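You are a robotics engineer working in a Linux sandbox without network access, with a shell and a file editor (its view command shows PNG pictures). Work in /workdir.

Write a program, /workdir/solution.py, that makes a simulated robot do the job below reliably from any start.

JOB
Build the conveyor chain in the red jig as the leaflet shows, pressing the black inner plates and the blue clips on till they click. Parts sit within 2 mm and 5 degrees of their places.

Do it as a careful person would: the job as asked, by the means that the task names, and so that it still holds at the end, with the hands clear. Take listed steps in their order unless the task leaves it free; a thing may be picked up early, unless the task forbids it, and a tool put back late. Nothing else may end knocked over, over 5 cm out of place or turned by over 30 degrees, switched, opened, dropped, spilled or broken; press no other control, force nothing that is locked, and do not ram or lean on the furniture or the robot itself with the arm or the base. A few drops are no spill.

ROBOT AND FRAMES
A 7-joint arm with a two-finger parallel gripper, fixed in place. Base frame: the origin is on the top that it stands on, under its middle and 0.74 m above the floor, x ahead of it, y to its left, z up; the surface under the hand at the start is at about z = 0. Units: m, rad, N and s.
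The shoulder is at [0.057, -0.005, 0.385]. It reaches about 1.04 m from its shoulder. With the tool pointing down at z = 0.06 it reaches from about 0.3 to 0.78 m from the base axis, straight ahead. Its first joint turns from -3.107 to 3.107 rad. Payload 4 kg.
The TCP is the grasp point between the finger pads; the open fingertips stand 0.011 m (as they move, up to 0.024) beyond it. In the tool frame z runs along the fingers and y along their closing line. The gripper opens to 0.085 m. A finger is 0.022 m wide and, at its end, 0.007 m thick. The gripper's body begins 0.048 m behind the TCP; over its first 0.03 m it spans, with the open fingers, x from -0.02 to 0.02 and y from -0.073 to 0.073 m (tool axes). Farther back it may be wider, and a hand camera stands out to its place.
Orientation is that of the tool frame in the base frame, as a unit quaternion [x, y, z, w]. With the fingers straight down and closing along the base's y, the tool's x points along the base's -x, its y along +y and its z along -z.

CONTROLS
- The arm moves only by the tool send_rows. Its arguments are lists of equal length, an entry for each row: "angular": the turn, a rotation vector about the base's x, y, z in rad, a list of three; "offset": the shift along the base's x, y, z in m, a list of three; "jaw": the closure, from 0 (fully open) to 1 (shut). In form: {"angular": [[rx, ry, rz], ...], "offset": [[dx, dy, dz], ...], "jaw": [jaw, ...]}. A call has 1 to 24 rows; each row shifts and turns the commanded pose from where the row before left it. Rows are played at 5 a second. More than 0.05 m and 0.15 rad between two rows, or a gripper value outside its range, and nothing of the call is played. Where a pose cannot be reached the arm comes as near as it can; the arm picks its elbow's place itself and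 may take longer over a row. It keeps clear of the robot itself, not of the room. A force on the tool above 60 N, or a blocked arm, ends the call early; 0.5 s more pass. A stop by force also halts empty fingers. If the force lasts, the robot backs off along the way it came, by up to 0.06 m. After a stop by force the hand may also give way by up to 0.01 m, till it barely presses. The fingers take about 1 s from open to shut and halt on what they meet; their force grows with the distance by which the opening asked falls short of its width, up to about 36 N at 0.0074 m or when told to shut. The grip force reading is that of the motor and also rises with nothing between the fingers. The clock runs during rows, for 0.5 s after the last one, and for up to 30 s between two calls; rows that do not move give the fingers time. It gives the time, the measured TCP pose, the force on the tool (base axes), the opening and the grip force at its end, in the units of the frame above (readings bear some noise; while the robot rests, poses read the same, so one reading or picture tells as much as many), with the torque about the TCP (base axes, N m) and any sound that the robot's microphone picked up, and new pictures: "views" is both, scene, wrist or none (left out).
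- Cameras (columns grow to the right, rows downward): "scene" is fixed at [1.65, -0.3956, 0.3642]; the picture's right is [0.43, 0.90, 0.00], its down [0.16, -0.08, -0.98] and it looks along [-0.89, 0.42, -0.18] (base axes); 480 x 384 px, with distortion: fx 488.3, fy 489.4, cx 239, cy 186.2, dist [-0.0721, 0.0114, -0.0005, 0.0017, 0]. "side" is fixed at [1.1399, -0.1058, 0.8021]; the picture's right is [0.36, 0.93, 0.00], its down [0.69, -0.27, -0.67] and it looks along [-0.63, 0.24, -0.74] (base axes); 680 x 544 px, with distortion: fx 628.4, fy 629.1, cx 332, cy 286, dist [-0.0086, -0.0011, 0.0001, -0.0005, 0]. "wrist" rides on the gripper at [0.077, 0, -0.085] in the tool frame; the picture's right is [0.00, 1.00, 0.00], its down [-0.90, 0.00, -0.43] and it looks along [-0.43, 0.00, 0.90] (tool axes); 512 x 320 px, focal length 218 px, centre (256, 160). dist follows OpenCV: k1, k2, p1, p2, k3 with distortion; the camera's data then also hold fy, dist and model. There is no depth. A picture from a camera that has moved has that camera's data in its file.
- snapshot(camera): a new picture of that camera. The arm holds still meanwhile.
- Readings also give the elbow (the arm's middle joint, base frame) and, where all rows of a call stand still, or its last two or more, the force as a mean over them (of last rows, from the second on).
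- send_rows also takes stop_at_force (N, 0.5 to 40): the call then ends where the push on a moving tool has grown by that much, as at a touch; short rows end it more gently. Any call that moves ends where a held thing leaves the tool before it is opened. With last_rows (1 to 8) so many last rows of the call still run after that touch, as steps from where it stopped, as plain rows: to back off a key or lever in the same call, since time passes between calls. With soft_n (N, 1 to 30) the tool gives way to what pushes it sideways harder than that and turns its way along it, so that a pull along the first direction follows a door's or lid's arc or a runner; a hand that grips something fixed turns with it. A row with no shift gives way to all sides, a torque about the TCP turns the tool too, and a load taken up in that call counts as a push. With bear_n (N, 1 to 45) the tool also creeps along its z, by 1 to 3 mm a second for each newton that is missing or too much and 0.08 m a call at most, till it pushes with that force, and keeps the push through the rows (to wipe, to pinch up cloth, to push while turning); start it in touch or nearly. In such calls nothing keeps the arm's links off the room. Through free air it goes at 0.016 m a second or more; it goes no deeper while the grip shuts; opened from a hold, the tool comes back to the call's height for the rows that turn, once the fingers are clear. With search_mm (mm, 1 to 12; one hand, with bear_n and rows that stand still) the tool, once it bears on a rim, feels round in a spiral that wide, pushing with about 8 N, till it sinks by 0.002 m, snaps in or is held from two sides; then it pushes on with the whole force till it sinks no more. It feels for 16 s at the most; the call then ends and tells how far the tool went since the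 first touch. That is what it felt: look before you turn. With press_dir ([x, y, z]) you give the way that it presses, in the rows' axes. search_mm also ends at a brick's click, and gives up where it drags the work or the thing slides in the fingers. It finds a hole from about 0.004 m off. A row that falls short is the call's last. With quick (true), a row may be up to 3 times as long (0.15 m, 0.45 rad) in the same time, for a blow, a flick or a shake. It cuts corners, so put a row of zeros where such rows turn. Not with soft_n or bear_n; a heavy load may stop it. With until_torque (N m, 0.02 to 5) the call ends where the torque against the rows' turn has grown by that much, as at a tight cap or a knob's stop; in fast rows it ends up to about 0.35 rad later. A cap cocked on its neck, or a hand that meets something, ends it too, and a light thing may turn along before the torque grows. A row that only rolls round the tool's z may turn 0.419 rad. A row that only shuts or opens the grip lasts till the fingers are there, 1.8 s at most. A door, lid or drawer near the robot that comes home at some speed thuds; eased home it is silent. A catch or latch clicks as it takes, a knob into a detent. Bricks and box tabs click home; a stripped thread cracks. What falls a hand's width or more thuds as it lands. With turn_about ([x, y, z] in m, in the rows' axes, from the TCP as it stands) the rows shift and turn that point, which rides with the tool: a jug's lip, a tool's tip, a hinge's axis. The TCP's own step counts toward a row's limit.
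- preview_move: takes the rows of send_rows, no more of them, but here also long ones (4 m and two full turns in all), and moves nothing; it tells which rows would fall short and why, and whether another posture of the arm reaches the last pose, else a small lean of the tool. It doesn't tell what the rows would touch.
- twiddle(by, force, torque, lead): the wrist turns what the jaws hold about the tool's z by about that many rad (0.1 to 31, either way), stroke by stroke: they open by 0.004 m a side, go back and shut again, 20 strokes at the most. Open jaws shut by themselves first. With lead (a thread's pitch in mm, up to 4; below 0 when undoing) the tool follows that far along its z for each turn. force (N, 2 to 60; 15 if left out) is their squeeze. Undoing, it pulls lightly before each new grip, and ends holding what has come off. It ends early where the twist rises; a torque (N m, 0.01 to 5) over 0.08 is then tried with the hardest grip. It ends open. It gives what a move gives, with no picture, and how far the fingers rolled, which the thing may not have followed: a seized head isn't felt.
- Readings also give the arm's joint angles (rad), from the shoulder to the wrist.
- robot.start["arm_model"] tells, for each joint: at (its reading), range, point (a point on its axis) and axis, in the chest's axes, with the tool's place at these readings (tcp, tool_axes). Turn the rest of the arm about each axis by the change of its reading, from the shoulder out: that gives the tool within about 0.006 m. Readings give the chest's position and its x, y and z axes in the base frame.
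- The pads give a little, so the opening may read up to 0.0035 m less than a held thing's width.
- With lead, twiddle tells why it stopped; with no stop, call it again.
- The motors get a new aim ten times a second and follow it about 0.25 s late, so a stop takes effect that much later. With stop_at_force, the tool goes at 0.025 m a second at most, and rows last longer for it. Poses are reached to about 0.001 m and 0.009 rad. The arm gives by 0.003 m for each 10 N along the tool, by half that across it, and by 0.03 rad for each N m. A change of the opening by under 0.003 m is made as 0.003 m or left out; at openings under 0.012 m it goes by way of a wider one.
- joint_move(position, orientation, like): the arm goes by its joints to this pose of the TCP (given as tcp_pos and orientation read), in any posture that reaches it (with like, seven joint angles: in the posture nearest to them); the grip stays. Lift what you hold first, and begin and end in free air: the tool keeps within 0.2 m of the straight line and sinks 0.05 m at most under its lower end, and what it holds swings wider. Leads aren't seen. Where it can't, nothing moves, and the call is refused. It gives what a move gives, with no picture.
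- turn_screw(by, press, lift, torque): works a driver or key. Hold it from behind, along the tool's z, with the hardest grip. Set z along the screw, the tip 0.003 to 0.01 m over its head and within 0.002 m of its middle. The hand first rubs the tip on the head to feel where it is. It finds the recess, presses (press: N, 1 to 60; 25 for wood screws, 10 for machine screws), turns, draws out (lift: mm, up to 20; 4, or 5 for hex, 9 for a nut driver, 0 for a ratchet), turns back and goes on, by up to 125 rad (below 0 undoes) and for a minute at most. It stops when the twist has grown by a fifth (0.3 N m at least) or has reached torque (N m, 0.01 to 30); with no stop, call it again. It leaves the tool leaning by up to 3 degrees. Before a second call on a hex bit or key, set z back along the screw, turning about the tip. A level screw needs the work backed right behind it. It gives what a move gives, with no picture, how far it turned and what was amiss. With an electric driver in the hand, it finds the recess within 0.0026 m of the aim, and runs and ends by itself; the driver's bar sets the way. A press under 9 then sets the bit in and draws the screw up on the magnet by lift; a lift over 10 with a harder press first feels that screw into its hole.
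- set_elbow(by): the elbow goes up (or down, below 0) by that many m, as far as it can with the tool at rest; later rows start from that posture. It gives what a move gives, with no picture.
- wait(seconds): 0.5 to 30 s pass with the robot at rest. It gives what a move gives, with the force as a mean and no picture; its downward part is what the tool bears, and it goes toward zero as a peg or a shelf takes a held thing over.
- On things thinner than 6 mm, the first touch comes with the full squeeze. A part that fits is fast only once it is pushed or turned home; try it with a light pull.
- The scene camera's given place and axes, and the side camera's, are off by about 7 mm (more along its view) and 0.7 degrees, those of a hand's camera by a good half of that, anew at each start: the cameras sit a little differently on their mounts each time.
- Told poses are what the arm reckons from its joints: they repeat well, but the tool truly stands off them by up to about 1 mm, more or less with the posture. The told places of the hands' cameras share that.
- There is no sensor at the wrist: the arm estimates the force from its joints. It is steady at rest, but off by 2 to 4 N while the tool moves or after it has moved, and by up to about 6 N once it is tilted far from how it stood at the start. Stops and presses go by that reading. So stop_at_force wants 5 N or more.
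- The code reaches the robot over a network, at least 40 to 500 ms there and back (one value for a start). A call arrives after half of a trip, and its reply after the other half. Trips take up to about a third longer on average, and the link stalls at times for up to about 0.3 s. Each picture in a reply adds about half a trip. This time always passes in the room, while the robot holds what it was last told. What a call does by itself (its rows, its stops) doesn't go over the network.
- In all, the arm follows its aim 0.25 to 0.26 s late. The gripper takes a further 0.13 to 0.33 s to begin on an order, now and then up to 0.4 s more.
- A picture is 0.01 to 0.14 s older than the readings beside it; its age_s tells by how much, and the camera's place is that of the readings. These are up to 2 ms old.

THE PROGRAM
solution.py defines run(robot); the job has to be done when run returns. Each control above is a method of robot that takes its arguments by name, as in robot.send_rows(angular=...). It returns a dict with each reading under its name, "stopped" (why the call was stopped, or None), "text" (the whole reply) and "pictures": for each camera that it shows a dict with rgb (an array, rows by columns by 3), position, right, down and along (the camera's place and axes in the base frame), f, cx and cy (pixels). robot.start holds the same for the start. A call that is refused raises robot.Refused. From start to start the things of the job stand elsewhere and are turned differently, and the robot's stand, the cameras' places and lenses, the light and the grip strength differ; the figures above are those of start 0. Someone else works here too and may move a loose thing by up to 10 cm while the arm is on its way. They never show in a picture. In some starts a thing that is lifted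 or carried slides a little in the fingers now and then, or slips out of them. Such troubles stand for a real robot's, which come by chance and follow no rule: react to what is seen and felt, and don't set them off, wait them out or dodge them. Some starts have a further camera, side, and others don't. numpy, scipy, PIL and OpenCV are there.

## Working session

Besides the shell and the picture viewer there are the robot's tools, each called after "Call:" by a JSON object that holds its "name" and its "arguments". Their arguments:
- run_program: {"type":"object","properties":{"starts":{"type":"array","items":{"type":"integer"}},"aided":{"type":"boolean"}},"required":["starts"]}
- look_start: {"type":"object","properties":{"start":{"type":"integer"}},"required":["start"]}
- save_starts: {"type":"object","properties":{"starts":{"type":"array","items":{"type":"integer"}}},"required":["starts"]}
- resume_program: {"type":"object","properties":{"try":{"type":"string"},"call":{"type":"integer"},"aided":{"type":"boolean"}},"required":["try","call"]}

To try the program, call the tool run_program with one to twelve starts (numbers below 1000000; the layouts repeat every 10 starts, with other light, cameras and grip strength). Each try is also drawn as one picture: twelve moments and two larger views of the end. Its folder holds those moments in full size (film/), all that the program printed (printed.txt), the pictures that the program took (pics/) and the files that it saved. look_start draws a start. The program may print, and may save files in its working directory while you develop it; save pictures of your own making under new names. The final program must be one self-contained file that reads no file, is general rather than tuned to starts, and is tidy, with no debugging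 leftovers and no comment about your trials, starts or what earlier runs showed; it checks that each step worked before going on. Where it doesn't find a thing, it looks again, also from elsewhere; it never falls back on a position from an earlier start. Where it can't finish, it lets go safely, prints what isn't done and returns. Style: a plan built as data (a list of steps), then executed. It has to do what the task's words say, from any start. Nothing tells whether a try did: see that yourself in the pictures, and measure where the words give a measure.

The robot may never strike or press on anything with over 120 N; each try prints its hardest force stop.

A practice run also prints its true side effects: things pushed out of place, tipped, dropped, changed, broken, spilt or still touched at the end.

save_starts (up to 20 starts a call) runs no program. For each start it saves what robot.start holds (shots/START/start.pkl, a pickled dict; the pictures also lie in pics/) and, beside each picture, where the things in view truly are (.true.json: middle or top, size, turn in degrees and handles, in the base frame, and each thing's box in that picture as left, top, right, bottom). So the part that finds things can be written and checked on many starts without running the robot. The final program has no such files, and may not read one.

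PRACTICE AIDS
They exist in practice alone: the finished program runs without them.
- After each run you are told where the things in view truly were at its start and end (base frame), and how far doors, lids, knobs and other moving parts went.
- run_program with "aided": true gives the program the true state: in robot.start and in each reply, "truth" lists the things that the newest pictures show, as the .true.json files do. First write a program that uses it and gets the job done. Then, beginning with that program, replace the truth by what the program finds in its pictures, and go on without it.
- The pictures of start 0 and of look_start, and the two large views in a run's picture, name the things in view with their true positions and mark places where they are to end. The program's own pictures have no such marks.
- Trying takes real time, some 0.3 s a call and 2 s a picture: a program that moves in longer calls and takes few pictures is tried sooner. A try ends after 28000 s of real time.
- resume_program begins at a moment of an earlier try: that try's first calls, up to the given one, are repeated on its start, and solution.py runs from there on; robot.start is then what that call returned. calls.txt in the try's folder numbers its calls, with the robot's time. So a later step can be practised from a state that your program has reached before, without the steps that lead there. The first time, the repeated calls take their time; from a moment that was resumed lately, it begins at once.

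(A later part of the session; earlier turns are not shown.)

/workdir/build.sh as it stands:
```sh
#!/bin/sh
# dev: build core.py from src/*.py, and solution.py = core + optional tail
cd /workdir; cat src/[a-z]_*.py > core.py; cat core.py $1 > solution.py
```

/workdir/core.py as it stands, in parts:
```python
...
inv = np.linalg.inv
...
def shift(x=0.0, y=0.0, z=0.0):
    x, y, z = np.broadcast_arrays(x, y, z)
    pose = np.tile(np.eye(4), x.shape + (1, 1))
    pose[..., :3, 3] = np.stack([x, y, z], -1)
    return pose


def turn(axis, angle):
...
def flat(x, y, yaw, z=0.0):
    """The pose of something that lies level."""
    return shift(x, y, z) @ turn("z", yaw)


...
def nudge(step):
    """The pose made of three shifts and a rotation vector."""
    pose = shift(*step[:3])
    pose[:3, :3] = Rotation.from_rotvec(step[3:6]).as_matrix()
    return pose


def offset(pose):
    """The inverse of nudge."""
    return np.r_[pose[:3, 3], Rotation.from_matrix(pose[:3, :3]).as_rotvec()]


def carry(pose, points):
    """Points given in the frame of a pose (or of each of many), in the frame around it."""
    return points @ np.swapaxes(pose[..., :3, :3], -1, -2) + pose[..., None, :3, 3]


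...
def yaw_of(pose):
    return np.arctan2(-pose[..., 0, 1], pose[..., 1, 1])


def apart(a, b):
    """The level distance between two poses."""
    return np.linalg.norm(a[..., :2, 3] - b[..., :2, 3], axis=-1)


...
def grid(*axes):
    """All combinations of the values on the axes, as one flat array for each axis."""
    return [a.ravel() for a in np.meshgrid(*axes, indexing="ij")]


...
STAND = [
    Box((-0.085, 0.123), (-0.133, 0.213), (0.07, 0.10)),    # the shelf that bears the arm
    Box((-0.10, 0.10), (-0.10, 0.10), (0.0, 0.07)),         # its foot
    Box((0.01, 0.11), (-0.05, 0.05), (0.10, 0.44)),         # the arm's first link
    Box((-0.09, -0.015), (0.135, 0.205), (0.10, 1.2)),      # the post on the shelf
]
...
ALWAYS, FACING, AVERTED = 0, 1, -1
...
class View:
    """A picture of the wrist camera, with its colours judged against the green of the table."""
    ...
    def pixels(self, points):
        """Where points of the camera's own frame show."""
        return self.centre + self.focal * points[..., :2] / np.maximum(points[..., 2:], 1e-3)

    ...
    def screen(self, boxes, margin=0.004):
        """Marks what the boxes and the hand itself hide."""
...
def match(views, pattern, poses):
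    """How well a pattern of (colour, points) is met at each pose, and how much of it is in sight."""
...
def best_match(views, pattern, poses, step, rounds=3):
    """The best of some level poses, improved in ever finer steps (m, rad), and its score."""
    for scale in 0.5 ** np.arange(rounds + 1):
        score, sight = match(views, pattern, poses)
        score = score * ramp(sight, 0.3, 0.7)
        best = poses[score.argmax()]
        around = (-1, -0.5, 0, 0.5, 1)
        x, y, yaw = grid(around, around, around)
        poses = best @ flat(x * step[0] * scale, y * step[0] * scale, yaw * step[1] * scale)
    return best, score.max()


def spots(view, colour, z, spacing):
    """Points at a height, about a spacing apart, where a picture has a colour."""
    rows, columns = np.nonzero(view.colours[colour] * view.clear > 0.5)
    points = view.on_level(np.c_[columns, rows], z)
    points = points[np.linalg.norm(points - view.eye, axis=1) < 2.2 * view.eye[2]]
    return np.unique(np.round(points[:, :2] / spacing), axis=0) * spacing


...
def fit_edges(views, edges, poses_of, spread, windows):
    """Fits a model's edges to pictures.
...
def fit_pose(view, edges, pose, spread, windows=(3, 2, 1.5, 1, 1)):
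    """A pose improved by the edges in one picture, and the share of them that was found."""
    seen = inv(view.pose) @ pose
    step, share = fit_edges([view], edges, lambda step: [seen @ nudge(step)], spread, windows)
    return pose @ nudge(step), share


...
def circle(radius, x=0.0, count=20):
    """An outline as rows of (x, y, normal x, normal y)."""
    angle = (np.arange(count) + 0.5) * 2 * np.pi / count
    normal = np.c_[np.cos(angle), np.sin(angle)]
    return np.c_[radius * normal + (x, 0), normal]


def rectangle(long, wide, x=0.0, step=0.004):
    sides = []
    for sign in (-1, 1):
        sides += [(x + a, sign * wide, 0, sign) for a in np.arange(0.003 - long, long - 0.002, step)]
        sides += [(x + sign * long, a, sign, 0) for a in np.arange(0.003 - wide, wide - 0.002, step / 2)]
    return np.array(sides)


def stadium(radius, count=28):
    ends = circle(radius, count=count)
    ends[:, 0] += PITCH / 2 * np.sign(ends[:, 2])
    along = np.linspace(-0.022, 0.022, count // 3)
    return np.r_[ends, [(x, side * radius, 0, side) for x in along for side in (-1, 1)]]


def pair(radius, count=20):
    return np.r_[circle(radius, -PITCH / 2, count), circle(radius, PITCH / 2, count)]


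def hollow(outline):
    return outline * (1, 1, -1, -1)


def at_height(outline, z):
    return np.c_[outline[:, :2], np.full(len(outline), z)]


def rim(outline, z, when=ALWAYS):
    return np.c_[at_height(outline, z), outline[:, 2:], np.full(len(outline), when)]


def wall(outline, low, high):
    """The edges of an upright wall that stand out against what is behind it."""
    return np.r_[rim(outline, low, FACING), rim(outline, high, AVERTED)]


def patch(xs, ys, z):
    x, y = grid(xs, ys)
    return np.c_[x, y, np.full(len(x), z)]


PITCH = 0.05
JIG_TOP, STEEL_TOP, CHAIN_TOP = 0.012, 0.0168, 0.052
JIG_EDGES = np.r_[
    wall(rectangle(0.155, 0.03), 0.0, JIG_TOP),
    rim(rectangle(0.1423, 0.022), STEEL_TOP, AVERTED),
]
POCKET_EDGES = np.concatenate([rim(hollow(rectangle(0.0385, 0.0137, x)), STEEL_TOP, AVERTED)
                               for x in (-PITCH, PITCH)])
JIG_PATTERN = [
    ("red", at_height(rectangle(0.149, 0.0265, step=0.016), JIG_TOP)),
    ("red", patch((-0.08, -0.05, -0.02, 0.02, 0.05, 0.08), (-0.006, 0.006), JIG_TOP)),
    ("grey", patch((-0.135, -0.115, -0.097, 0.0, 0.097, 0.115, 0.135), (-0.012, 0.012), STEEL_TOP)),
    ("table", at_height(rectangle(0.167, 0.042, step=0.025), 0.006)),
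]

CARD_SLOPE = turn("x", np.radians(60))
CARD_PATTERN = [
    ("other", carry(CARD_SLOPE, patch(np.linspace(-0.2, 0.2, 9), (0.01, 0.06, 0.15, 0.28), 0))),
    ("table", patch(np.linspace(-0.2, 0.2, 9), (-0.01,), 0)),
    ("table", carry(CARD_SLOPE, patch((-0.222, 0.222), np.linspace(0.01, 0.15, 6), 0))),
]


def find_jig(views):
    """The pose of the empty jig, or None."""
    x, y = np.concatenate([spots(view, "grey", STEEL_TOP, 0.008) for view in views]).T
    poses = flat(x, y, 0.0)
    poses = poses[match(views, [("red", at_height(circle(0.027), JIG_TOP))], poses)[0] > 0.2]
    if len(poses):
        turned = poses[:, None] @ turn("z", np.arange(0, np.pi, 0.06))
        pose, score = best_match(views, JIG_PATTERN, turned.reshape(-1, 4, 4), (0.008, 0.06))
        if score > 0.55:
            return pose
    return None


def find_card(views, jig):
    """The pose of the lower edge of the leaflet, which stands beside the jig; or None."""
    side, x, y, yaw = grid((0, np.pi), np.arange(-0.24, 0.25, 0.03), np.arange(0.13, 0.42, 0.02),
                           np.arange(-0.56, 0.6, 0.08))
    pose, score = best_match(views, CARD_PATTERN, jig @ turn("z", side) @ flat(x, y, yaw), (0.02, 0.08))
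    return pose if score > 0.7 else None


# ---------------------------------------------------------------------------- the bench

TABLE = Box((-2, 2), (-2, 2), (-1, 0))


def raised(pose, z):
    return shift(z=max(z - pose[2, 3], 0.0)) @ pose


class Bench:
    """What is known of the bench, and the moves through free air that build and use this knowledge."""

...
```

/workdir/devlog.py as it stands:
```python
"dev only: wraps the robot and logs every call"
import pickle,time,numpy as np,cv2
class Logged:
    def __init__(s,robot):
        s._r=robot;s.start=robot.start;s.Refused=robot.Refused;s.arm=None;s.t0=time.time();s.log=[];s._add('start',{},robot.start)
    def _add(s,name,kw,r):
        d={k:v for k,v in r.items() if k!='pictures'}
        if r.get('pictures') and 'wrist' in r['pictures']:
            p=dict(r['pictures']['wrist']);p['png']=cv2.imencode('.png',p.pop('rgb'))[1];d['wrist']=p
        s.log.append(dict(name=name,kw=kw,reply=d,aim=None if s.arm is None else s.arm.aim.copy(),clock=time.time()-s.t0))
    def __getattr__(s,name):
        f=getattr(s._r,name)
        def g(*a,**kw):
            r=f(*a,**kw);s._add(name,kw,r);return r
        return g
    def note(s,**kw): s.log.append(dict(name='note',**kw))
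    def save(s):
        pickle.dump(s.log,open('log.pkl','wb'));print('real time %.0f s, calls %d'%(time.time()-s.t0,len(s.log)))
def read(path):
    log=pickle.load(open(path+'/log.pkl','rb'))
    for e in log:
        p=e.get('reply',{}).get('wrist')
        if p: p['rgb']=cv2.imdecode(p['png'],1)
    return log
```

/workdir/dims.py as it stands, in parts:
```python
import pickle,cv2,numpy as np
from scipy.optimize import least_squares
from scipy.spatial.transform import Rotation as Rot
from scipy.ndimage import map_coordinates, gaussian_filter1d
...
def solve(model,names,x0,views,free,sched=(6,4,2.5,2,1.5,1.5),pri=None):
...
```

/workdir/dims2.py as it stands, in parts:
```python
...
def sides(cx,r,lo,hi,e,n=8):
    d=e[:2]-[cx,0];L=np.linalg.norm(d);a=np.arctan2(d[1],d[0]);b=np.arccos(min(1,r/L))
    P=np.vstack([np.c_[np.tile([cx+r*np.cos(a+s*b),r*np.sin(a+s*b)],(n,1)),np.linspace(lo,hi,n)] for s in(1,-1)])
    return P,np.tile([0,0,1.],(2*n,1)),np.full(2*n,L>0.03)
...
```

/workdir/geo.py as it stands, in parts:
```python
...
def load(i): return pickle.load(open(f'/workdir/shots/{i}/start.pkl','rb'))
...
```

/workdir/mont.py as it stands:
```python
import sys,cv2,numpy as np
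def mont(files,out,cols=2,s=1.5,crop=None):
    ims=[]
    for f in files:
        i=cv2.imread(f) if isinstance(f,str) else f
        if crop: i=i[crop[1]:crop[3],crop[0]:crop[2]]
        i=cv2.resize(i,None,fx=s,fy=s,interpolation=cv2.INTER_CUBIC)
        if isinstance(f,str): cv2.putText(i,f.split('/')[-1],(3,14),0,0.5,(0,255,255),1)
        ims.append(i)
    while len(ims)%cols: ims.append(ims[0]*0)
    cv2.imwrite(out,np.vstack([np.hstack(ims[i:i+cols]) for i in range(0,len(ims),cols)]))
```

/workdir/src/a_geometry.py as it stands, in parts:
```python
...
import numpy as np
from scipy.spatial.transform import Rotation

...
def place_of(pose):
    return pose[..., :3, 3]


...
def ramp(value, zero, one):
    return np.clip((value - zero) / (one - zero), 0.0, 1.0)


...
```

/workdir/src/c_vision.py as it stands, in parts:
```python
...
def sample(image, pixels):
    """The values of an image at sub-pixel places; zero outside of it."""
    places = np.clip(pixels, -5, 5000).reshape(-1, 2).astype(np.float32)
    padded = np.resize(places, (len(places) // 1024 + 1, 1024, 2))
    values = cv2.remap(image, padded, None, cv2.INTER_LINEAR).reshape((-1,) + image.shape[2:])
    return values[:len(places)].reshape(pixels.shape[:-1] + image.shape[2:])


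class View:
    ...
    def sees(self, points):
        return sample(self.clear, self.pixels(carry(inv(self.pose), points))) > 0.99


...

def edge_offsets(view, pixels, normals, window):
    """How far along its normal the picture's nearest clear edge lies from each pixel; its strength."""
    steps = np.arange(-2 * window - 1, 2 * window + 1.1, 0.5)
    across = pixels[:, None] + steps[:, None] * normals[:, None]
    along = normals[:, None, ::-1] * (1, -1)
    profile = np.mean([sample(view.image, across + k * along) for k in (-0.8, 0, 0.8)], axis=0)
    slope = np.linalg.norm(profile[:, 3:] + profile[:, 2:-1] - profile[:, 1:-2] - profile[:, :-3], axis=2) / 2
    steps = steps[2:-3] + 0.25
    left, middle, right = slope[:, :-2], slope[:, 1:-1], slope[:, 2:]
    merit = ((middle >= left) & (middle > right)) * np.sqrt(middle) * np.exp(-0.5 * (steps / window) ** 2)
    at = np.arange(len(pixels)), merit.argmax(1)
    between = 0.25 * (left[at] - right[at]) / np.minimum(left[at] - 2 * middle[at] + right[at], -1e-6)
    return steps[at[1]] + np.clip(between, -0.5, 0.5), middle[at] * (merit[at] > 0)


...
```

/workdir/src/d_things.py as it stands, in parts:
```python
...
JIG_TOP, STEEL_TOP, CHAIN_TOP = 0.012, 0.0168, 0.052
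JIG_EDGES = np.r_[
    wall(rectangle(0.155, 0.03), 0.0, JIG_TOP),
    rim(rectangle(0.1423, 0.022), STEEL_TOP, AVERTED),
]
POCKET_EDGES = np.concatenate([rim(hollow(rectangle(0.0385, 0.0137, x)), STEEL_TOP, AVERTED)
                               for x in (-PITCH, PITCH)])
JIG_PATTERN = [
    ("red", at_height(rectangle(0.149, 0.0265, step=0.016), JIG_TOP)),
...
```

View /workdir/tmp/a.png

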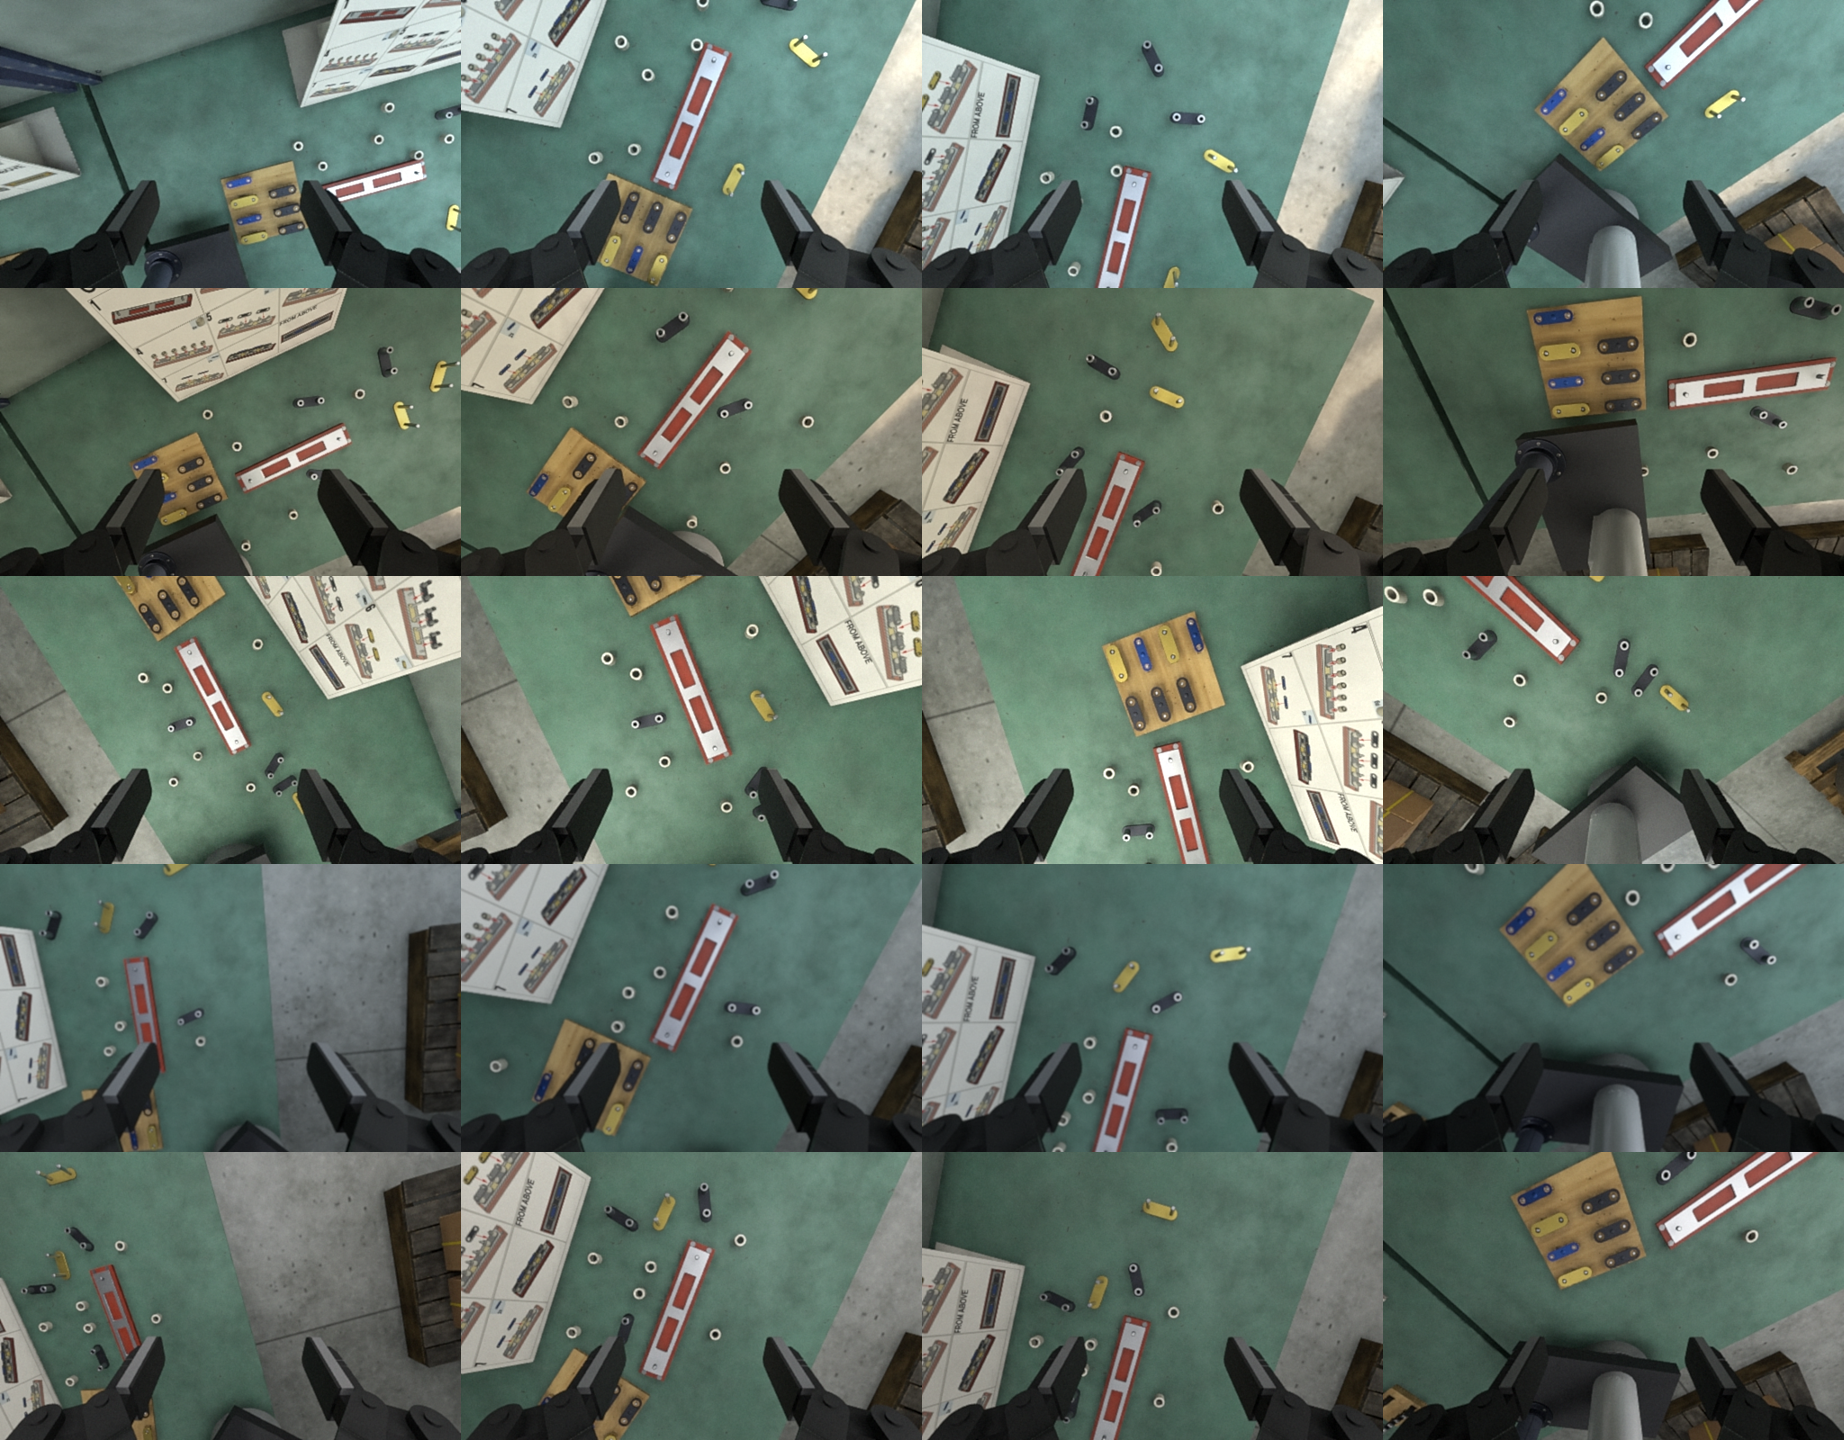

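```bash
cd /workdir; python - <<'E'
s=open('src/d_things.py').read()
i=s.index('CARD_SLOPE =')
s=s[:i]+'''CARD_SLOPE = turn("x", np.radians(60))
CARD_PATTERN = [
    ("other", carry(CARD_SLOPE, patch(np.linspace(-0.2, 0.2, 9), (0.008, 0.06, 0.15), 0))),
    ("other", carry(CARD_SLOPE, patch((-0.2, 0.2), np.linspace(0.01, 0.15, 6), 0))),
    ("table", patch(np.linspace(-0.2, 0.2, 9), (-0.008,), 0)),
    ("table", carry(CARD_SLOPE, patch((-0.222,), np.linspace(0.01, 0.15, 6), 0))),
    ("table", carry(CARD_SLOPE, patch((0.222,), np.linspace(0.01, 0.15, 6), 0))),
]

BOARD_HALF, BOARD_TOP, RAIL_TOP = 0.1, 0.006, 0.018
BOARD_PATTERN = [
    ("wood", at_height(rectangle(0.094, 0.094, step=0.03), BOARD_TOP)),
    ("table", at_height(rectangle(0.107, 0.107, step=0.03), 0.003)),
]

# A grip: the place along the part, the turn of the closing line from across the part (None: any),
# the width between the pads, the height of the fingertips over the part's underside, and whether
# the part can go into the jig held that way.
Grip = namedtuple("Grip", "x closing width tips fits")
LENGTHWISE = np.pi / 2


@dataclass(eq=False)
class Kind:
    """A kind of part. Its frame has x along it and z up from the middle of its underside."""
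    name: str
    long: float
    wide: float
    high: float
    pattern: list
    edges: np.ndarray
    grips: list


def plate_face(radius, z):
    return np.r_[patch((-0.013, 0.0, 0.013), (-0.6 * radius, 0.0, 0.6 * radius), z),
                 patch((-PITCH / 2, PITCH / 2), (-0.8 * radius, 0.8 * radius), z),
                 patch((-PITCH / 2 - 0.8 * radius, PITCH / 2 + 0.8 * radius), (0.0,), z)]


def link(name, colour, post, high, top_edges):
    pattern = [(colour, plate_face(0.0125, 0.004)), ("ground", at_height(stadium(0.018, 12), 0.002)),
               ("other", at_height(pair(0.8 * post, 6), high))]
    grips = [Grip(0.0, LENGTHWISE, PITCH + 2 * post, 0.007, True)]
    grips += [Grip(x, None, 2 * post, 0.007, False) for x in (-PITCH / 2, PITCH / 2)]
    return Kind(name, 0.0375, 0.0125, high, pattern, np.r_[wall(stadium(0.0125), 0, 0.004), top_edges], grips)


def plate(name, colour, radius, hole, high, tips):
    pattern = [(colour, plate_face(radius, high)), ("ground", at_height(stadium(radius + 0.005, 12), high / 2))]
    edges = np.r_[wall(stadium(radius), 0, high), wall(hollow(pair(hole, 14)), 0, high)]
    grips = [Grip(0.0, 0.0, 2 * radius, tips, True), Grip(0.0, LENGTHWISE, PITCH + 2 * radius, 0.0, True)]
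    return Kind(name, PITCH / 2 + radius, radius, high, pattern, edges, grips)


PIN_LINK = link("pin link", "yellow", 0.0045, 0.04, rim(pair(0.0045, 12), 0.0385, AVERTED))
BUSH_LINK = link("bush link", "black", 0.0075, 0.024,
                 np.r_[rim(pair(0.0073), 0.0238, AVERTED), rim(hollow(pair(0.0048, 14)), 0.024)])
ROLLER = Kind("roller", 0.0115, 0.0115, 0.016,
              [("white", at_height(circle(0.0095, count=10), 0.016)),
               ("dim", at_height(circle(0.003, count=5), 0.016)),
               ("ground", at_height(circle(0.021, count=12), 0.008))],
              np.r_[wall(circle(0.0115, count=36), 0, 0.016), rim(hollow(circle(0.0078, count=28)), 0.016)],
              [Grip(0.0, None, 0.023, 0.003, True)])
INNER_PLATE = plate("inner plate", "black", 0.0125, 0.0076, 0.004, -0.004)
OUTER_PLATE = plate("outer plate", "yellow", 0.0125, 0.0047, 0.004, -0.004)
CLIP = plate("clip", "blue", 0.0095, 0.0047, 0.002, -0.0022)
LOOSE_KINDS, BOARD_KINDS = (PIN_LINK, BUSH_LINK, ROLLER), (INNER_PLATE, OUTER_PLATE, CLIP)


def spun(poses, yaws):
    return (poses[:, None] @ turn("z", yaws)).reshape(-1, 4, 4)


def find_jig(views):
    """The pose of the empty jig, or None."""
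    poses = np.concatenate([spots(view, "grey", STEEL_TOP, 0.008) for view in views])
    poses = poses[match(views, [("red", at_height(circle(0.027), JIG_TOP))], poses)[0] > 0.15]
    pose, score = best_match(views, JIG_PATTERN, spun(poses, np.arange(0, np.pi, 0.06)), (0.008, 0.06))
    return pose if score > 0.55 else None


def find_card(views, jig):
    """The pose of the lower edge of the leaflet, which stands beside the jig; or None."""
    side, x, y, yaw = grid((0, np.pi), np.arange(-0.24, 0.25, 0.02), np.arange(0.13, 0.42, 0.015),
                           np.arange(-0.48, 0.5, 0.08))
    pose, score = best_match(views, CARD_PATTERN, jig @ turn("z", side) @ flat(x, y, yaw), (0.02, 0.08))
    return pose if score > 0.75 else None


def find_board(views):
    """The pose of the wooden board that the plates lie on, or None."""
    poses = np.concatenate([spots(view, "wood", BOARD_TOP, 0.01) for view in views])
    poses = poses[match(views, [("table", at_height(circle(0.15), 0))], poses)[0] > 0.4]
    pose, score = best_match(views, BOARD_PATTERN, spun(poses, np.arange(0, np.pi / 2, 0.08)), (0.01, 0.08))
    return pose if score > 0.7 else None


def find_parts(view, kind, z):
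    """The poses and scores of the parts of a kind that a picture shows standing at a height."""
    colour, face = kind.pattern[0]
    poses = shift(z=z) @ spots(view, "other" if kind is ROLLER else colour, z + face[0, 2], 0.003)
    ring = [("ground", at_height(circle(kind.wide + 0.012, count=12), face[0, 2]))]
    poses = poses[match([view], ring, poses)[0] > 0.25]
    poses = spun(poses, np.zeros(1) if kind is ROLLER else np.arange(0, np.pi, 0.2))
    score, sight = match([view], kind.pattern, poses)
    likely = (score > 0.5) & (sight > 0.6)
    poses, score, found = poses[likely], score[likely], []
    while len(poses):
        pose, value = best_match([view], kind.pattern, poses[[score.argmax()]], (0.003, 0.2), rounds=2)
        found.append((pose, value))
        others = apart(poses, pose) > kind.long + 0.005
        poses, score = poses[others], score[others]
    return found


'''
open('src/d_things.py','w').write(s)
s=open('src/c_vision.py').read()
s=s.replace('''    """Points at a height, about a spacing apart, where a picture has a colour."""''','''    """Poses on the table, about a spacing apart, over which a picture has a colour at a height."""''')
s=s.replace('''    return np.unique(np.round(points[:, :2] / spacing), axis=0) * spacing''','''    cells = np.unique(np.round(points[:, 0] / spacing) + 1j * np.round(points[:, 1] / spacing))
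    return shift(cells.real * spacing, cells.imag * spacing)''')
s=s.replace('''    for scale in 0.5 ** np.arange(rounds + 1):
''','''    if not len(poses):
        return None, 0.0
    for scale in 0.5 ** np.arange(-1, rounds):
''').replace("flat(x * step[0] * scale, y * step[0] * scale, yaw * step[1] * scale)","flat(x * step[0] * scale / 2, y * step[0] * scale / 2, yaw * step[1] * scale / 2)")
s=s.replace("for scale in 0.5 ** np.arange(-1, rounds):","for scale in 0.5 ** np.arange(rounds + 1):").replace(" * scale / 2"," * scale")
s+='''def calibrate(views, edges, pose):
    """Fits a level thing, and the camera's true place on the hand, to pictures from many sides."""
    def poses_of(x):
        thing = pose @ flat(x[0], x[1], x[2], x[3])
        return [inv(view.told @ nudge(x[4:10])) @ shift(*x[10 + 3 * i:13 + 3 * i]) @ thing
                for i, view in enumerate(views)]

    spread = np.r_[0.005, 0.005, 0.02, 0.0003, [0.004] * 3, [0.008] * 3, [0.0004] * 3 * len(views)]
    x, share = fit_edges(views, edges, poses_of, spread, (6, 5, 4, 3, 2, 1.5, 1, 1, 1))
    return pose @ flat(x[0], x[1], x[2], x[3]), nudge(x[4:10]), share


'''
open('src/c_vision.py','w').write(s)
E
./build.sh; cat > dev.py <<'E'
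import sys,time,glob;sys.path.insert(0,'/workdir')
from core import *
from devlog import read
from mont import mont
np.set_printoptions(precision=3,suppress=True,linewidth=200)
def views_of(d):
    log=read(d);V=[];g=None;last=None
    for e in log:
        if 'reply' not in e: continue
        r=e['reply']
        if 'tcp_pos' in r: last=r
        if 'wrist' in r and e['name']!='start':
            T=shift(*last['tcp_pos']);T[:3,:3]=Rotation.from_quat(last['orientation']).as_matrix()
            v=View(r['wrist'],T,last['finger_gap'],g);v.screen(STAND);v.rgb=r['wrist']['rgb'];v.truth=r.get('truth');v.aim=e['aim'];V.append(v)
            if g is None: g=v.green
    return V
def dots(v,im,pose,P,col,s=1,r=0):
    for p in v.pixels(carry(inv(v.pose)@pose,P[:,:3])): cv2.circle(im,tuple(np.int32(np.clip((p+.5)*s-.5,-99,9999).round()).tolist()),r,col,-1)
def bgr(v,s=1): return cv2.resize(v.rgb[...,::-1].copy(),None,fx=s,fy=s,interpolation=cv2.INTER_CUBIC)
NAME={'pin link':PIN_LINK,'bush link':BUSH_LINK,'nylon roller':ROLLER,'inner plate':INNER_PLATE,'outer plate':OUTER_PLATE,'push-on clip':CLIP}
E
cat > tmp/t3.py <<'E'
import sys;sys.path.insert(0,'/workdir')
from dev import *
import pickle
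ims=[];out={}
for d in sorted(glob.glob('runs/00[78]_*')):
    V=views_of(d);S=V[:-5];C=V[-5:]
    t0=time.time();j=find_jig(S);E=np.r_[JIG_EDGES,POCKET_EDGES]
    j2,m,sh=calibrate(C,E,j)
    for v in V: v.pose=v.told@m
    t1=time.time();c=find_card(S,j2);t2=time.time();b=find_board(S);t3=time.time()
    print(d[5:],'jig',offset(j2)[:3]*1000,round(float(yaw_of(j2)),4),'mount',(offset(m)*1000).round(1),'sh %.2f'%sh,'card',None if c is None else (offset(inv(j2)@c)[[0,1,5]],match(S,CARD_PATTERN,c)[0].round(2)),'board',None if b is None else (offset(inv(j2)@b)[[0,1]],match(S,BOARD_PATTERN,b)[0].round(2)),'%.1f %.1f %.1f'%(t1-t0,t2-t1,t3-t2))
    print('     per view',[ (offset(inv(j2)@fit_pose(v,E,j2,[.002]*3+[1e-4,1e-4,.003],(1.5,1,1))[0])[:3]*1000).round(1).tolist() for v in C])
    out[d]=(j2,m,c,b)
    v=S[-3];im=bgr(v)
    if c is not None:
        for _,P in CARD_PATTERN: dots(v,im,c,P,(255,0,255),r=2)
    if b is not None:
        for _,P in BOARD_PATTERN: dots(v,im,b,P,(0,255,255),r=1)
    ims.append(im)
pickle.dump(out,open('tmp/cal.pkl','wb'))
mont(ims,'tmp/a.png',4,0.9)
E
OMP_NUM_THREADS=1 python tmp/t3.py
```

```text
007_start8 jig [352.882 232.651   0.029] 0.007 mount [-2.4  3.   4.9  9.  -3.8 -6.7] sh 0.51 card (array([ 0.012,  0.26 , -0.04 ]), np.float32(0.99)) board (array([-0.298,  0.087]), np.float32(0.74)) 1.0 0.1 0.2
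     per view [[0.0, -0.9, -0.5], [0.0, 0.9, -1.9], [6.3, -0.9, 6.2], [-3.1, -0.0, 4.2], [-4.5, 0.6, 7.0]]
008_start15 jig [ 484.917 -151.926    0.017] 2.3571 mount [ 0.6  0.9 -0.5  2.7  1.6  2.3] sh 0.95 card (array([-0.035, -0.252,  3.142]), np.float32(0.98)) board (array([ 0.291, -0.11 ]), np.float32(0.83)) 0.8 0.1 0.1
     per view [[0.1, -0.1, 0.0], [0.0, -0.1, 0.1], [-0.1, 0.2, 0.2], [-0.2, -0.2, -0.1], [0.1, 0.0, -0.1]]
008_start20 jig [500.88  185.216   0.09 ] 0.0015 mount [ 0.8 -0.4  2.9  0.3 -3.9  1. ] sh 0.96 card (array([0.08, 0.25, 0.  ]), np.float32(0.89)) board (array([-0.28 ,  0.024]), np.float32(0.88)) 1.6 0.2 0.5
     per view [[0.0, 0.2, 0.2], [-0.1, -0.1, 0.1], [0.1, 0.0, -0.1], [-0.0, 0.0, 0.2], [-0.0, -0.1, -0.3]]
008_start21 jig [ 500.417 -181.169    0.054] -3.1253 mount [ -1.5  -2.1   4.6  -0.8  10.5 -16.7] sh 0.61 card (array([-0.065,  0.232,  0.18 ]), np.float32(0.99)) board (array([-0.293,  0.032]), np.float32(0.87)) 0.9 0.2 0.2
     per view [[0.7, -0.2, -1.0], [-1.3, -0.9, 0.7], [-3.0, 0.9, 2.7], [0.9, -0.7, -0.0], [-2.6, -0.3, 2.5]]
008_start22 jig [450.516 234.62    0.149] -3.1408 mount [-2.5 -1.2 -3.3  2.2 -2.3 -6.1] sh 0.97 card (array([-0.027, -0.258,  3.102]), np.float32(0.99)) board (array([ 0.295, -0.08 ]), np.float32(0.79)) 1.0 0.2 0.2
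     per view [[0.3, -0.3, -0.3], [-0.3, 0.2, 0.1], [0.5, 0.1, -0.9], [0.1, -0.2, 0.3], [-0.2, 0.1, 0.6]]
008_start23 jig [400.154 234.933   0.03 ] 0.0001 mount [-3.   0.7  2.8  4.5  5.   3.6] sh 0.96 card (array([0.06, 0.24, 0.06]), np.float32(0.97)) board (array([-0.305,  0.085]), np.float32(0.78)) 1.0 0.2 0.3
     per view [[-0.5, 0.1, -0.1], [0.4, 0.0, 0.2], [-0.1, -0.3, -0.6], [-0.2, 0.1, 0.0], [0.2, 0.2, 0.4]]
008_start24 jig [ 484.029 -151.223    0.073] 2.3579 mount [-2.1 -2.8  0.   2.6  1.  -6.4] sh 0.95 card None board (array([ 0.279, -0.106]), np.float32(0.79)) 0.9 0.2 0.1
     per view [[-0.1, -0.1, 0.0], [0.2, 0.1, 0.2], [-0.1, 0.1, -0.1], [0.0, -0.1, -0.0], [-0.0, 0.1, -0.0]]
008_start26 jig [494.42  180.277  -0.084] -0.0082 mount [ 1.5  4.6 -1.9 12.9 -5.3  3.2] sh 0.73 card (array([-0.008,  0.244, -0.02 ]), np.float32(0.99)) board (array([-0.289,  0.106]), np.float32(0.91)) 1.0 0.1 0.2
     per view [[0.1, 0.4, -0.7], [0.1, -0.1, 0.4], [0.1, 0.4, -0.9], [0.4, -0.9, 1.7], [-0.7, -0.0, -0.9]]
008_start27 jig [499.381 235.51   -0.067] 0.0169 mount [ -0.9   1.6 -12.   -1.4   1.6 -13.1] sh 0.57 card (array([ 0.035,  0.257, -0.08 ]), np.float32(0.99)) board (array([-0.282,  0.067]), np.float32(0.79)) 0.9 0.1 0.2
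     per view [[-0.3, -0.0, -0.6], [0.6, -0.0, 1.2], [-0.0, 0.8, -0.5], [0.1, -0.3, 0.0], [-0.5, -0.4, -0.3]]
008_start29 jig [500.472 234.821   0.041] 0.0 mount [ 0.7  2.8 -4.8  5.9 -3.3  3.4] sh 0.98 card (array([-0.022,  0.237,  0.   ]), np.float32(0.98)) board (array([-0.289,  0.078]), np.float32(0.91)) 1.1 0.1 0.2
     per view [[0.2, 0.1, 0.1], [-0.2, 0.0, 0.2], [-0.8, -0.1, -1.2], [0.1, 0.2, 0.1], [0.0, -0.2, 0.2]]
008_start5 jig [ 485.192 -151.422    0.121] 2.3566 mount [-1.   2.2  7.7  7.4 -4.4  2.2] sh 0.94 card (array([-0.035, -0.25 ,  3.132]), np.float32(0.98)) board (array([ 0.291, -0.111]), np.float32(0.83)) 0.8 0.1 0.1
     per view [[0.1, 0.1, 0.2], [0.1, -0.2, 0.3], [-0.1, 0.3, 0.3], [0.3, 0.1, 0.0], [0.4, 0.3, 0.3]]
```

View /workdir/tmp/a.png

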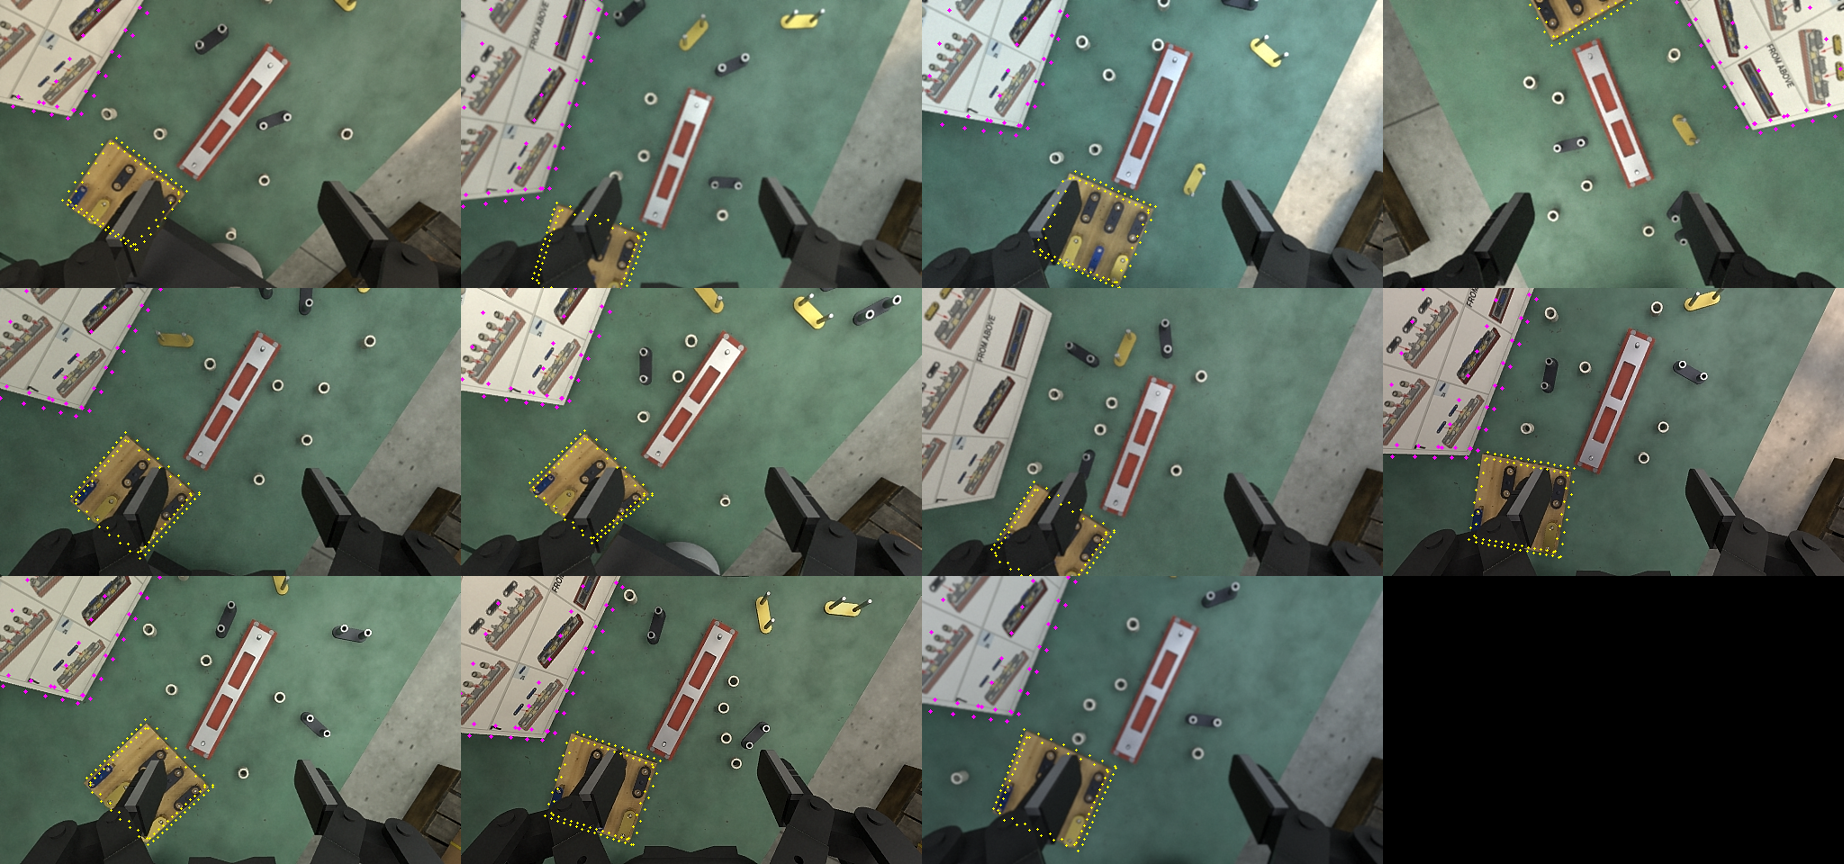

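```bash
cd /workdir; python - <<'E'
s=open('src/c_vision.py').read()
i=s.index('def edge_offsets')
s=s[:i]+'''def edge_offsets(image, pixels, normals, window):
    """How far along its normal the nearest clear edge lies from each pixel, and its strength."""
    steps = np.arange(-2 * window - 1, 2 * window + 1.1, 0.5)
    across = pixels[:, None] + steps[:, None] * normals[:, None]
    along = normals[:, None, ::-1] * (1, -1)
    profile = np.atleast_3d(np.mean([sample(image, across + k * along) for k in (-0.8, 0, 0.8)], axis=0))
    slope = np.linalg.norm(profile[:, 3:] + profile[:, 2:-1] - profile[:, 1:-2] - profile[:, :-3], axis=2) / 2
    steps = steps[2:-3] + 0.25
    left, middle, right = slope[:, :-2], slope[:, 1:-1], slope[:, 2:]
    merit = ((middle >= left) & (middle > right)) * np.sqrt(middle) * np.exp(-0.5 * (steps / window) ** 2)
    at = np.arange(len(pixels)), merit.argmax(1)
    between = 0.25 * (left[at] - right[at]) / np.minimum(left[at] - 2 * middle[at] + right[at], -1e-6)
    return steps[at[1]] + np.clip(between, -0.5, 0.5), middle[at] * (merit[at] > 0)


def fit_edges(view, edges, pose, spread, windows=(3, 2, 1.5, 1, 1), colour=None, first=None):
    """Fits a model's edges to a picture, or to the patches of one colour in it.

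    edges has a row (x, y, z, normal x, normal y, when it shows) for each point of a level rim. The
    pose is expected to be right within a spread (three shifts, three turns); the fit begins at
    first, if given. Returns the fitted pose and the share of its points that lie on an edge.
    """
    image = view.image if colour is None else view.colours[colour]
    normals = np.c_[edges[:, 3:5], np.zeros(len(edges))]
    seen, spread = inv(view.pose) @ pose, np.maximum(spread, 1e-6)
    state = np.zeros(6) if first is None else offset(inv(pose) @ first) / spread

    def project(points, values):
        return view.pixels(carry(seen @ nudge(values * spread), points))

    for window in windows:
        eye = place_of(inv(seen @ nudge(state * spread)))
        facing = ((eye - edges[:, :3]) * normals).sum(1)
        shown = (facing * edges[:, 5] >= 0) & (sample(view.clear, project(edges[:, :3], state)) > 0.99)
        if shown.sum() < 8:
            return pose, 0.0
        points = edges[shown, :3]
        pixels = project(points, state)
        across = (project(points + 1e-4 * np.cross((0, 0, 1), normals[shown]), state) - pixels)[:, ::-1] * (1, -1)
        across /= np.linalg.norm(across, axis=1, keepdims=True) + 1e-12
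        miss, strength = edge_offsets(image, pixels, across, window)
        trust = ramp(strength, 0.03, 0.15)
        slopes = np.stack([((project(points, state + 0.01 * e) - pixels) * across).sum(1) / 0.01
                           for e in np.eye(6)], 1)
        change = np.zeros(6)
        for slack in (2.0, 1.0, 0.6, 0.4, 0.4):
            weight = trust / (1 + ((slopes @ change - miss) / (slack * window)) ** 2) / (0.8 * window) ** 2
            change = np.linalg.solve(slopes.T @ (weight[:, None] * slopes) + np.eye(6),
                                     slopes.T @ (weight * miss) - state)
        state = state + change
    on_edge = (np.abs(slopes @ change - miss) < 0.8) * trust
    return pose @ nudge(state * spread), on_edge.sum() / (len(on_edge) + 5)


def calibrate(views, fits, points):
    """From a level thing as fitted in pictures from many sides: its pose, and the camera's true
    pose in its told frame."""
    start = flat(*place_of(fits[0])[:2], yaw_of(fits[0]))
    spread = np.r_[0.01, 0.01, 0.05, 0.0003, [0.004] * 3, [0.008] * 3, [0.0004] * 3 * len(views)]
    shown = [points[view.sees(carry(fit, points))] for view, fit in zip(views, fits)]
    found = [view.pixels(carry(inv(view.pose) @ fit, p)) for view, fit, p in zip(views, fits, shown)]

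    def misses(state):
        x = state * spread
        poses = [inv(view.told @ nudge(x[4:10])) @ shift(*slack) @ start @ flat(*x[:4])
                 for view, slack in zip(views, x[10:].reshape(-1, 3))]
        return np.concatenate([state] + [(view.pixels(carry(pose, p)) - pixels).ravel() / 1.5
                                         for view, pose, p, pixels in zip(views, poses, shown, found)])

    x = least_squares(misses, np.zeros(len(spread)), diff_step=1e-3).x * spread
    return start @ flat(*x[:4]), nudge(x[4:10])


'''
open('src/c_vision.py','w').write(s)
s=open('src/a_geometry.py').read()
s=s.replace("from scipy.spatial.transform","from scipy.optimize import least_squares\nfrom scipy.spatial.transform")
open('src/a_geometry.py','w').write(s)
s=open('src/d_things.py').read()
s=s.replace('''JIG_EDGES = np.r_[
    wall(rectangle(0.155, 0.03), 0.0, JIG_TOP),
    rim(rectangle(0.1423, 0.022), STEEL_TOP, AVERTED),
]
POCKET_EDGES = np.concatenate([rim(hollow(rectangle(0.0385, 0.0137, x)), STEEL_TOP, AVERTED)
                               for x in (-PITCH, PITCH)])
''','''JIG_OUTLINE = wall(rectangle(0.155, 0.03), 0.0, JIG_TOP)
JIG_EDGES = np.r_[JIG_OUTLINE, rim(rectangle(0.1423, 0.022), STEEL_TOP, AVERTED)]
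POCKET_EDGES = np.concatenate([rim(hollow(rectangle(0.0385, 0.0137, x)), STEEL_TOP, AVERTED)
                               for x in (-PITCH, PITCH)])
''')
s=s.replace('''def find_card(''','''def fit_empty_jig(view, pose):
    """The jig's pose as one picture has it, even if the camera isn't yet calibrated; or None."""
    spread = (0.01, 0.01, 0.008, 0.012, 0.012, 0.03)
    rough, _ = fit_edges(view, JIG_OUTLINE, pose, spread, (12, 8, 5, 3), "table")
    pose, share = fit_edges(view, np.r_[JIG_EDGES, POCKET_EDGES], pose, spread, (2, 1.5, 1, 1), first=rough)
    return pose if share > 0.8 else None


def find_card(''')
open('src/d_things.py','w').write(s)
s=open('tmp/t3.py').read()
s=s.replace("j2,m,sh=calibrate(C,E,j)","F=[fit_empty_jig(v,j) for v in C];sh=sum(f is not None for f in F);j2,m=calibrate([v for v,f in zip(C,F) if f is not None],[f for f in F if f is not None],E[::4,:3])").replace("fit_pose","fit_edges")
open('tmp/t3.py','w').write(s)
E
./build.sh; OMP_NUM_THREADS=1 python tmp/t3.py; OMP_NUM_THREADS=1 python - <<'E'
from dev import *
import pickle
cal=pickle.load(open('tmp/cal.pkl','rb'));d='runs/008_start24';V=views_of(d)[:-5];j,m,c,b=cal[d]
for v in V: v.pose=v.told@m
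c=cal['runs/008_start15'][2]
for g in CARD_PATTERN: print(match(V,[g],c))
v=V[1];print(v.green);mont([np.uint8(255*v.colours[k]) for k in v.colours],'tmp/b.png',4,.8)
E
```

```text
007_start8 jig [350.377 235.055   0.104] 0.0003 mount [-5.5  1.6 12.7  3.4 -5.5 -0.2] sh 5.00 card (array([ 0.012,  0.257, -0.05 ]), np.float32(0.99)) board (array([-0.299,  0.08 ]), np.float32(0.84)) 0.9 0.1 0.2
     per view [[-0.3, -0.0, 0.2], [0.1, 0.0, 0.2], [-0.0, -0.1, -0.1], [-0.1, 0.1, -0.1], [-0.1, -0.1, 0.0]]
008_start15 jig [ 484.978 -151.95     0.039] 2.3573 mount [ 0.6  0.7 -0.6  1.6  1.4  2.1] sh 5.00 card (array([-0.035, -0.253, -3.142]), np.float32(0.98)) board (array([ 0.291, -0.11 ]), np.float32(0.83)) 0.8 0.1 0.1
     per view [[0.2, -0.1, 0.0], [0.1, -0.1, 0.1], [-0.1, 0.2, 0.2], [-0.2, -0.1, -0.1], [0.1, 0.1, -0.1]]
008_start20 jig [500.869 185.291   0.122] 0.0008 mount [ 0.8 -0.8  2.8 -1.4 -4.2  1.7] sh 5.00 card (array([ 0.077,  0.245, -0.02 ]), np.float32(0.9)) board (array([-0.28 ,  0.022]), np.float32(0.88)) 1.5 0.2 0.5
     per view [[-0.0, 0.1, 0.2], [-0.1, -0.1, 0.1], [0.1, -0.0, 0.1], [0.0, -0.0, 0.2], [0.0, -0.2, -0.3]]
008_start21 jig [ 500.744 -185.545   -0.042] -3.1381 mount [ 3.  -6.3  6.8  2.3  1.6 -5.5] sh 5.00 card (array([-0.071,  0.222,  0.18 ]), np.float32(0.99)) board (array([-0.298,  0.031]), np.float32(0.9)) 0.8 0.1 0.2
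     per view [[0.1, 0.3, -0.1], [-0.1, -0.2, -0.1], [0.0, -0.3, 0.0], [0.2, 0.2, -0.0], [-0.1, -0.1, 0.2]]
008_start22 jig [450.464 234.649   0.175] -3.1411 mount [-2.3 -1.6 -3.4  0.5 -3.2 -5.7] sh 5.00 card (array([-0.027, -0.258,  3.102]), np.float32(0.99)) board (array([ 0.295, -0.081]), np.float32(0.78)) 0.9 0.1 0.1
     per view [[0.3, -0.3, -0.2], [-0.3, 0.2, 0.2], [0.6, 0.2, -0.7], [0.0, -0.1, 0.3], [-0.3, 0.2, 0.7]]
008_start23 jig [400.252 234.94    0.071] 0.0031 mount [-2.6  0.3  2.6  2.8  4.4  0.5] sh 5.00 card (array([0.052, 0.239, 0.06 ]), np.float32(0.97)) board (array([-0.305,  0.086]), np.float32(0.77)) 0.9 0.1 0.2
     per view [[-0.6, 0.1, -0.0], [0.2, 0.1, 0.2], [-0.2, -0.5, -0.5], [-0.0, 0.0, -0.0], [0.1, 0.1, 0.5]]
008_start24 jig [ 484.129 -151.276    0.097] 2.3584 mount [-2.  -3.1 -0.1  1.2  0.6 -6.8] sh 5.00 card None board (array([ 0.279, -0.106]), np.float32(0.78)) 0.8 0.1 0.1
     per view [[0.0, -0.1, 0.1], [0.3, 0.1, 0.2], [0.1, 0.1, 0.0], [0.1, -0.1, -0.1], [0.1, 0.2, -0.0]]
008_start26 jig [499.464 185.271   0.07 ] -0.0011 mount [-3.2 -0.7 -3.7  9.  -2.6 -3.3] sh 5.00 card (array([-0.01 ,  0.245, -0.01 ]), np.float32(0.99)) board (array([-0.294,  0.105]), np.float32(0.91)) 0.9 0.1 0.2
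     per view [[-0.2, 0.1, 0.4], [-0.1, 0.1, 0.2], [-0.5, -0.2, -0.6], [0.1, 0.2, -0.2], [-0.2, -0.2, 0.2]]
008_start27 jig [500.55  235.01   -0.031] 0.0046 mount [ -0.6  -4.7 -13.1   4.3   4.5  -0.2] sh 4.00 card (array([ 0.045,  0.26 , -0.08 ]), np.float32(0.99)) board (array([-0.275,  0.069]), np.float32(0.8)) 1.0 0.1 0.2
     per view [[0.1, 0.1, 0.0], [-0.0, -0.1, 0.3], [-0.4, 0.1, -0.7], [0.3, 0.2, 0.3], [0.1, -0.0, 0.2]]
008_start29 jig [500.447 234.848   0.058] 0.0007 mount [ 0.8  2.4 -5.   4.4 -3.7  2.9] sh 5.00 card (array([-0.022,  0.24 ,  0.01 ]), np.float32(0.98)) board (array([-0.29 ,  0.078]), np.float32(0.91)) 1.0 0.1 0.2
     per view [[0.2, 0.1, 0.2], [-0.3, 0.1, 0.2], [-0.8, -0.1, -1.1], [0.2, 0.1, 0.1], [0.1, -0.3, 0.2]]
008_start5 jig [ 485.051 -151.334    0.101] 2.3578 mount [-1.   1.7  7.9  4.6 -4.5  0.9] sh 5.00 card (array([-0.038, -0.253,  3.132]), np.float32(0.98)) board (array([ 0.292, -0.111]), np.float32(0.83)) 0.8 0.1 0.1
     per view [[0.1, 0.0, -0.0], [0.1, -0.1, 0.1], [-0.1, 0.1, 0.3], [-0.1, -0.2, -0.2], [0.2, 0.3, 0.1]]
(np.float32(0.62517154), np.float32(1.0))
(np.float32(0.40849674), np.float32(1.0))
(np.float32(0.9918213), np.float32(1.0))
(np.float32(0.0), np.float32(0.8333333))
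(np.float32(0.98039216), np.float32(1.0))
[ 4.636 -0.247 -0.115]
```

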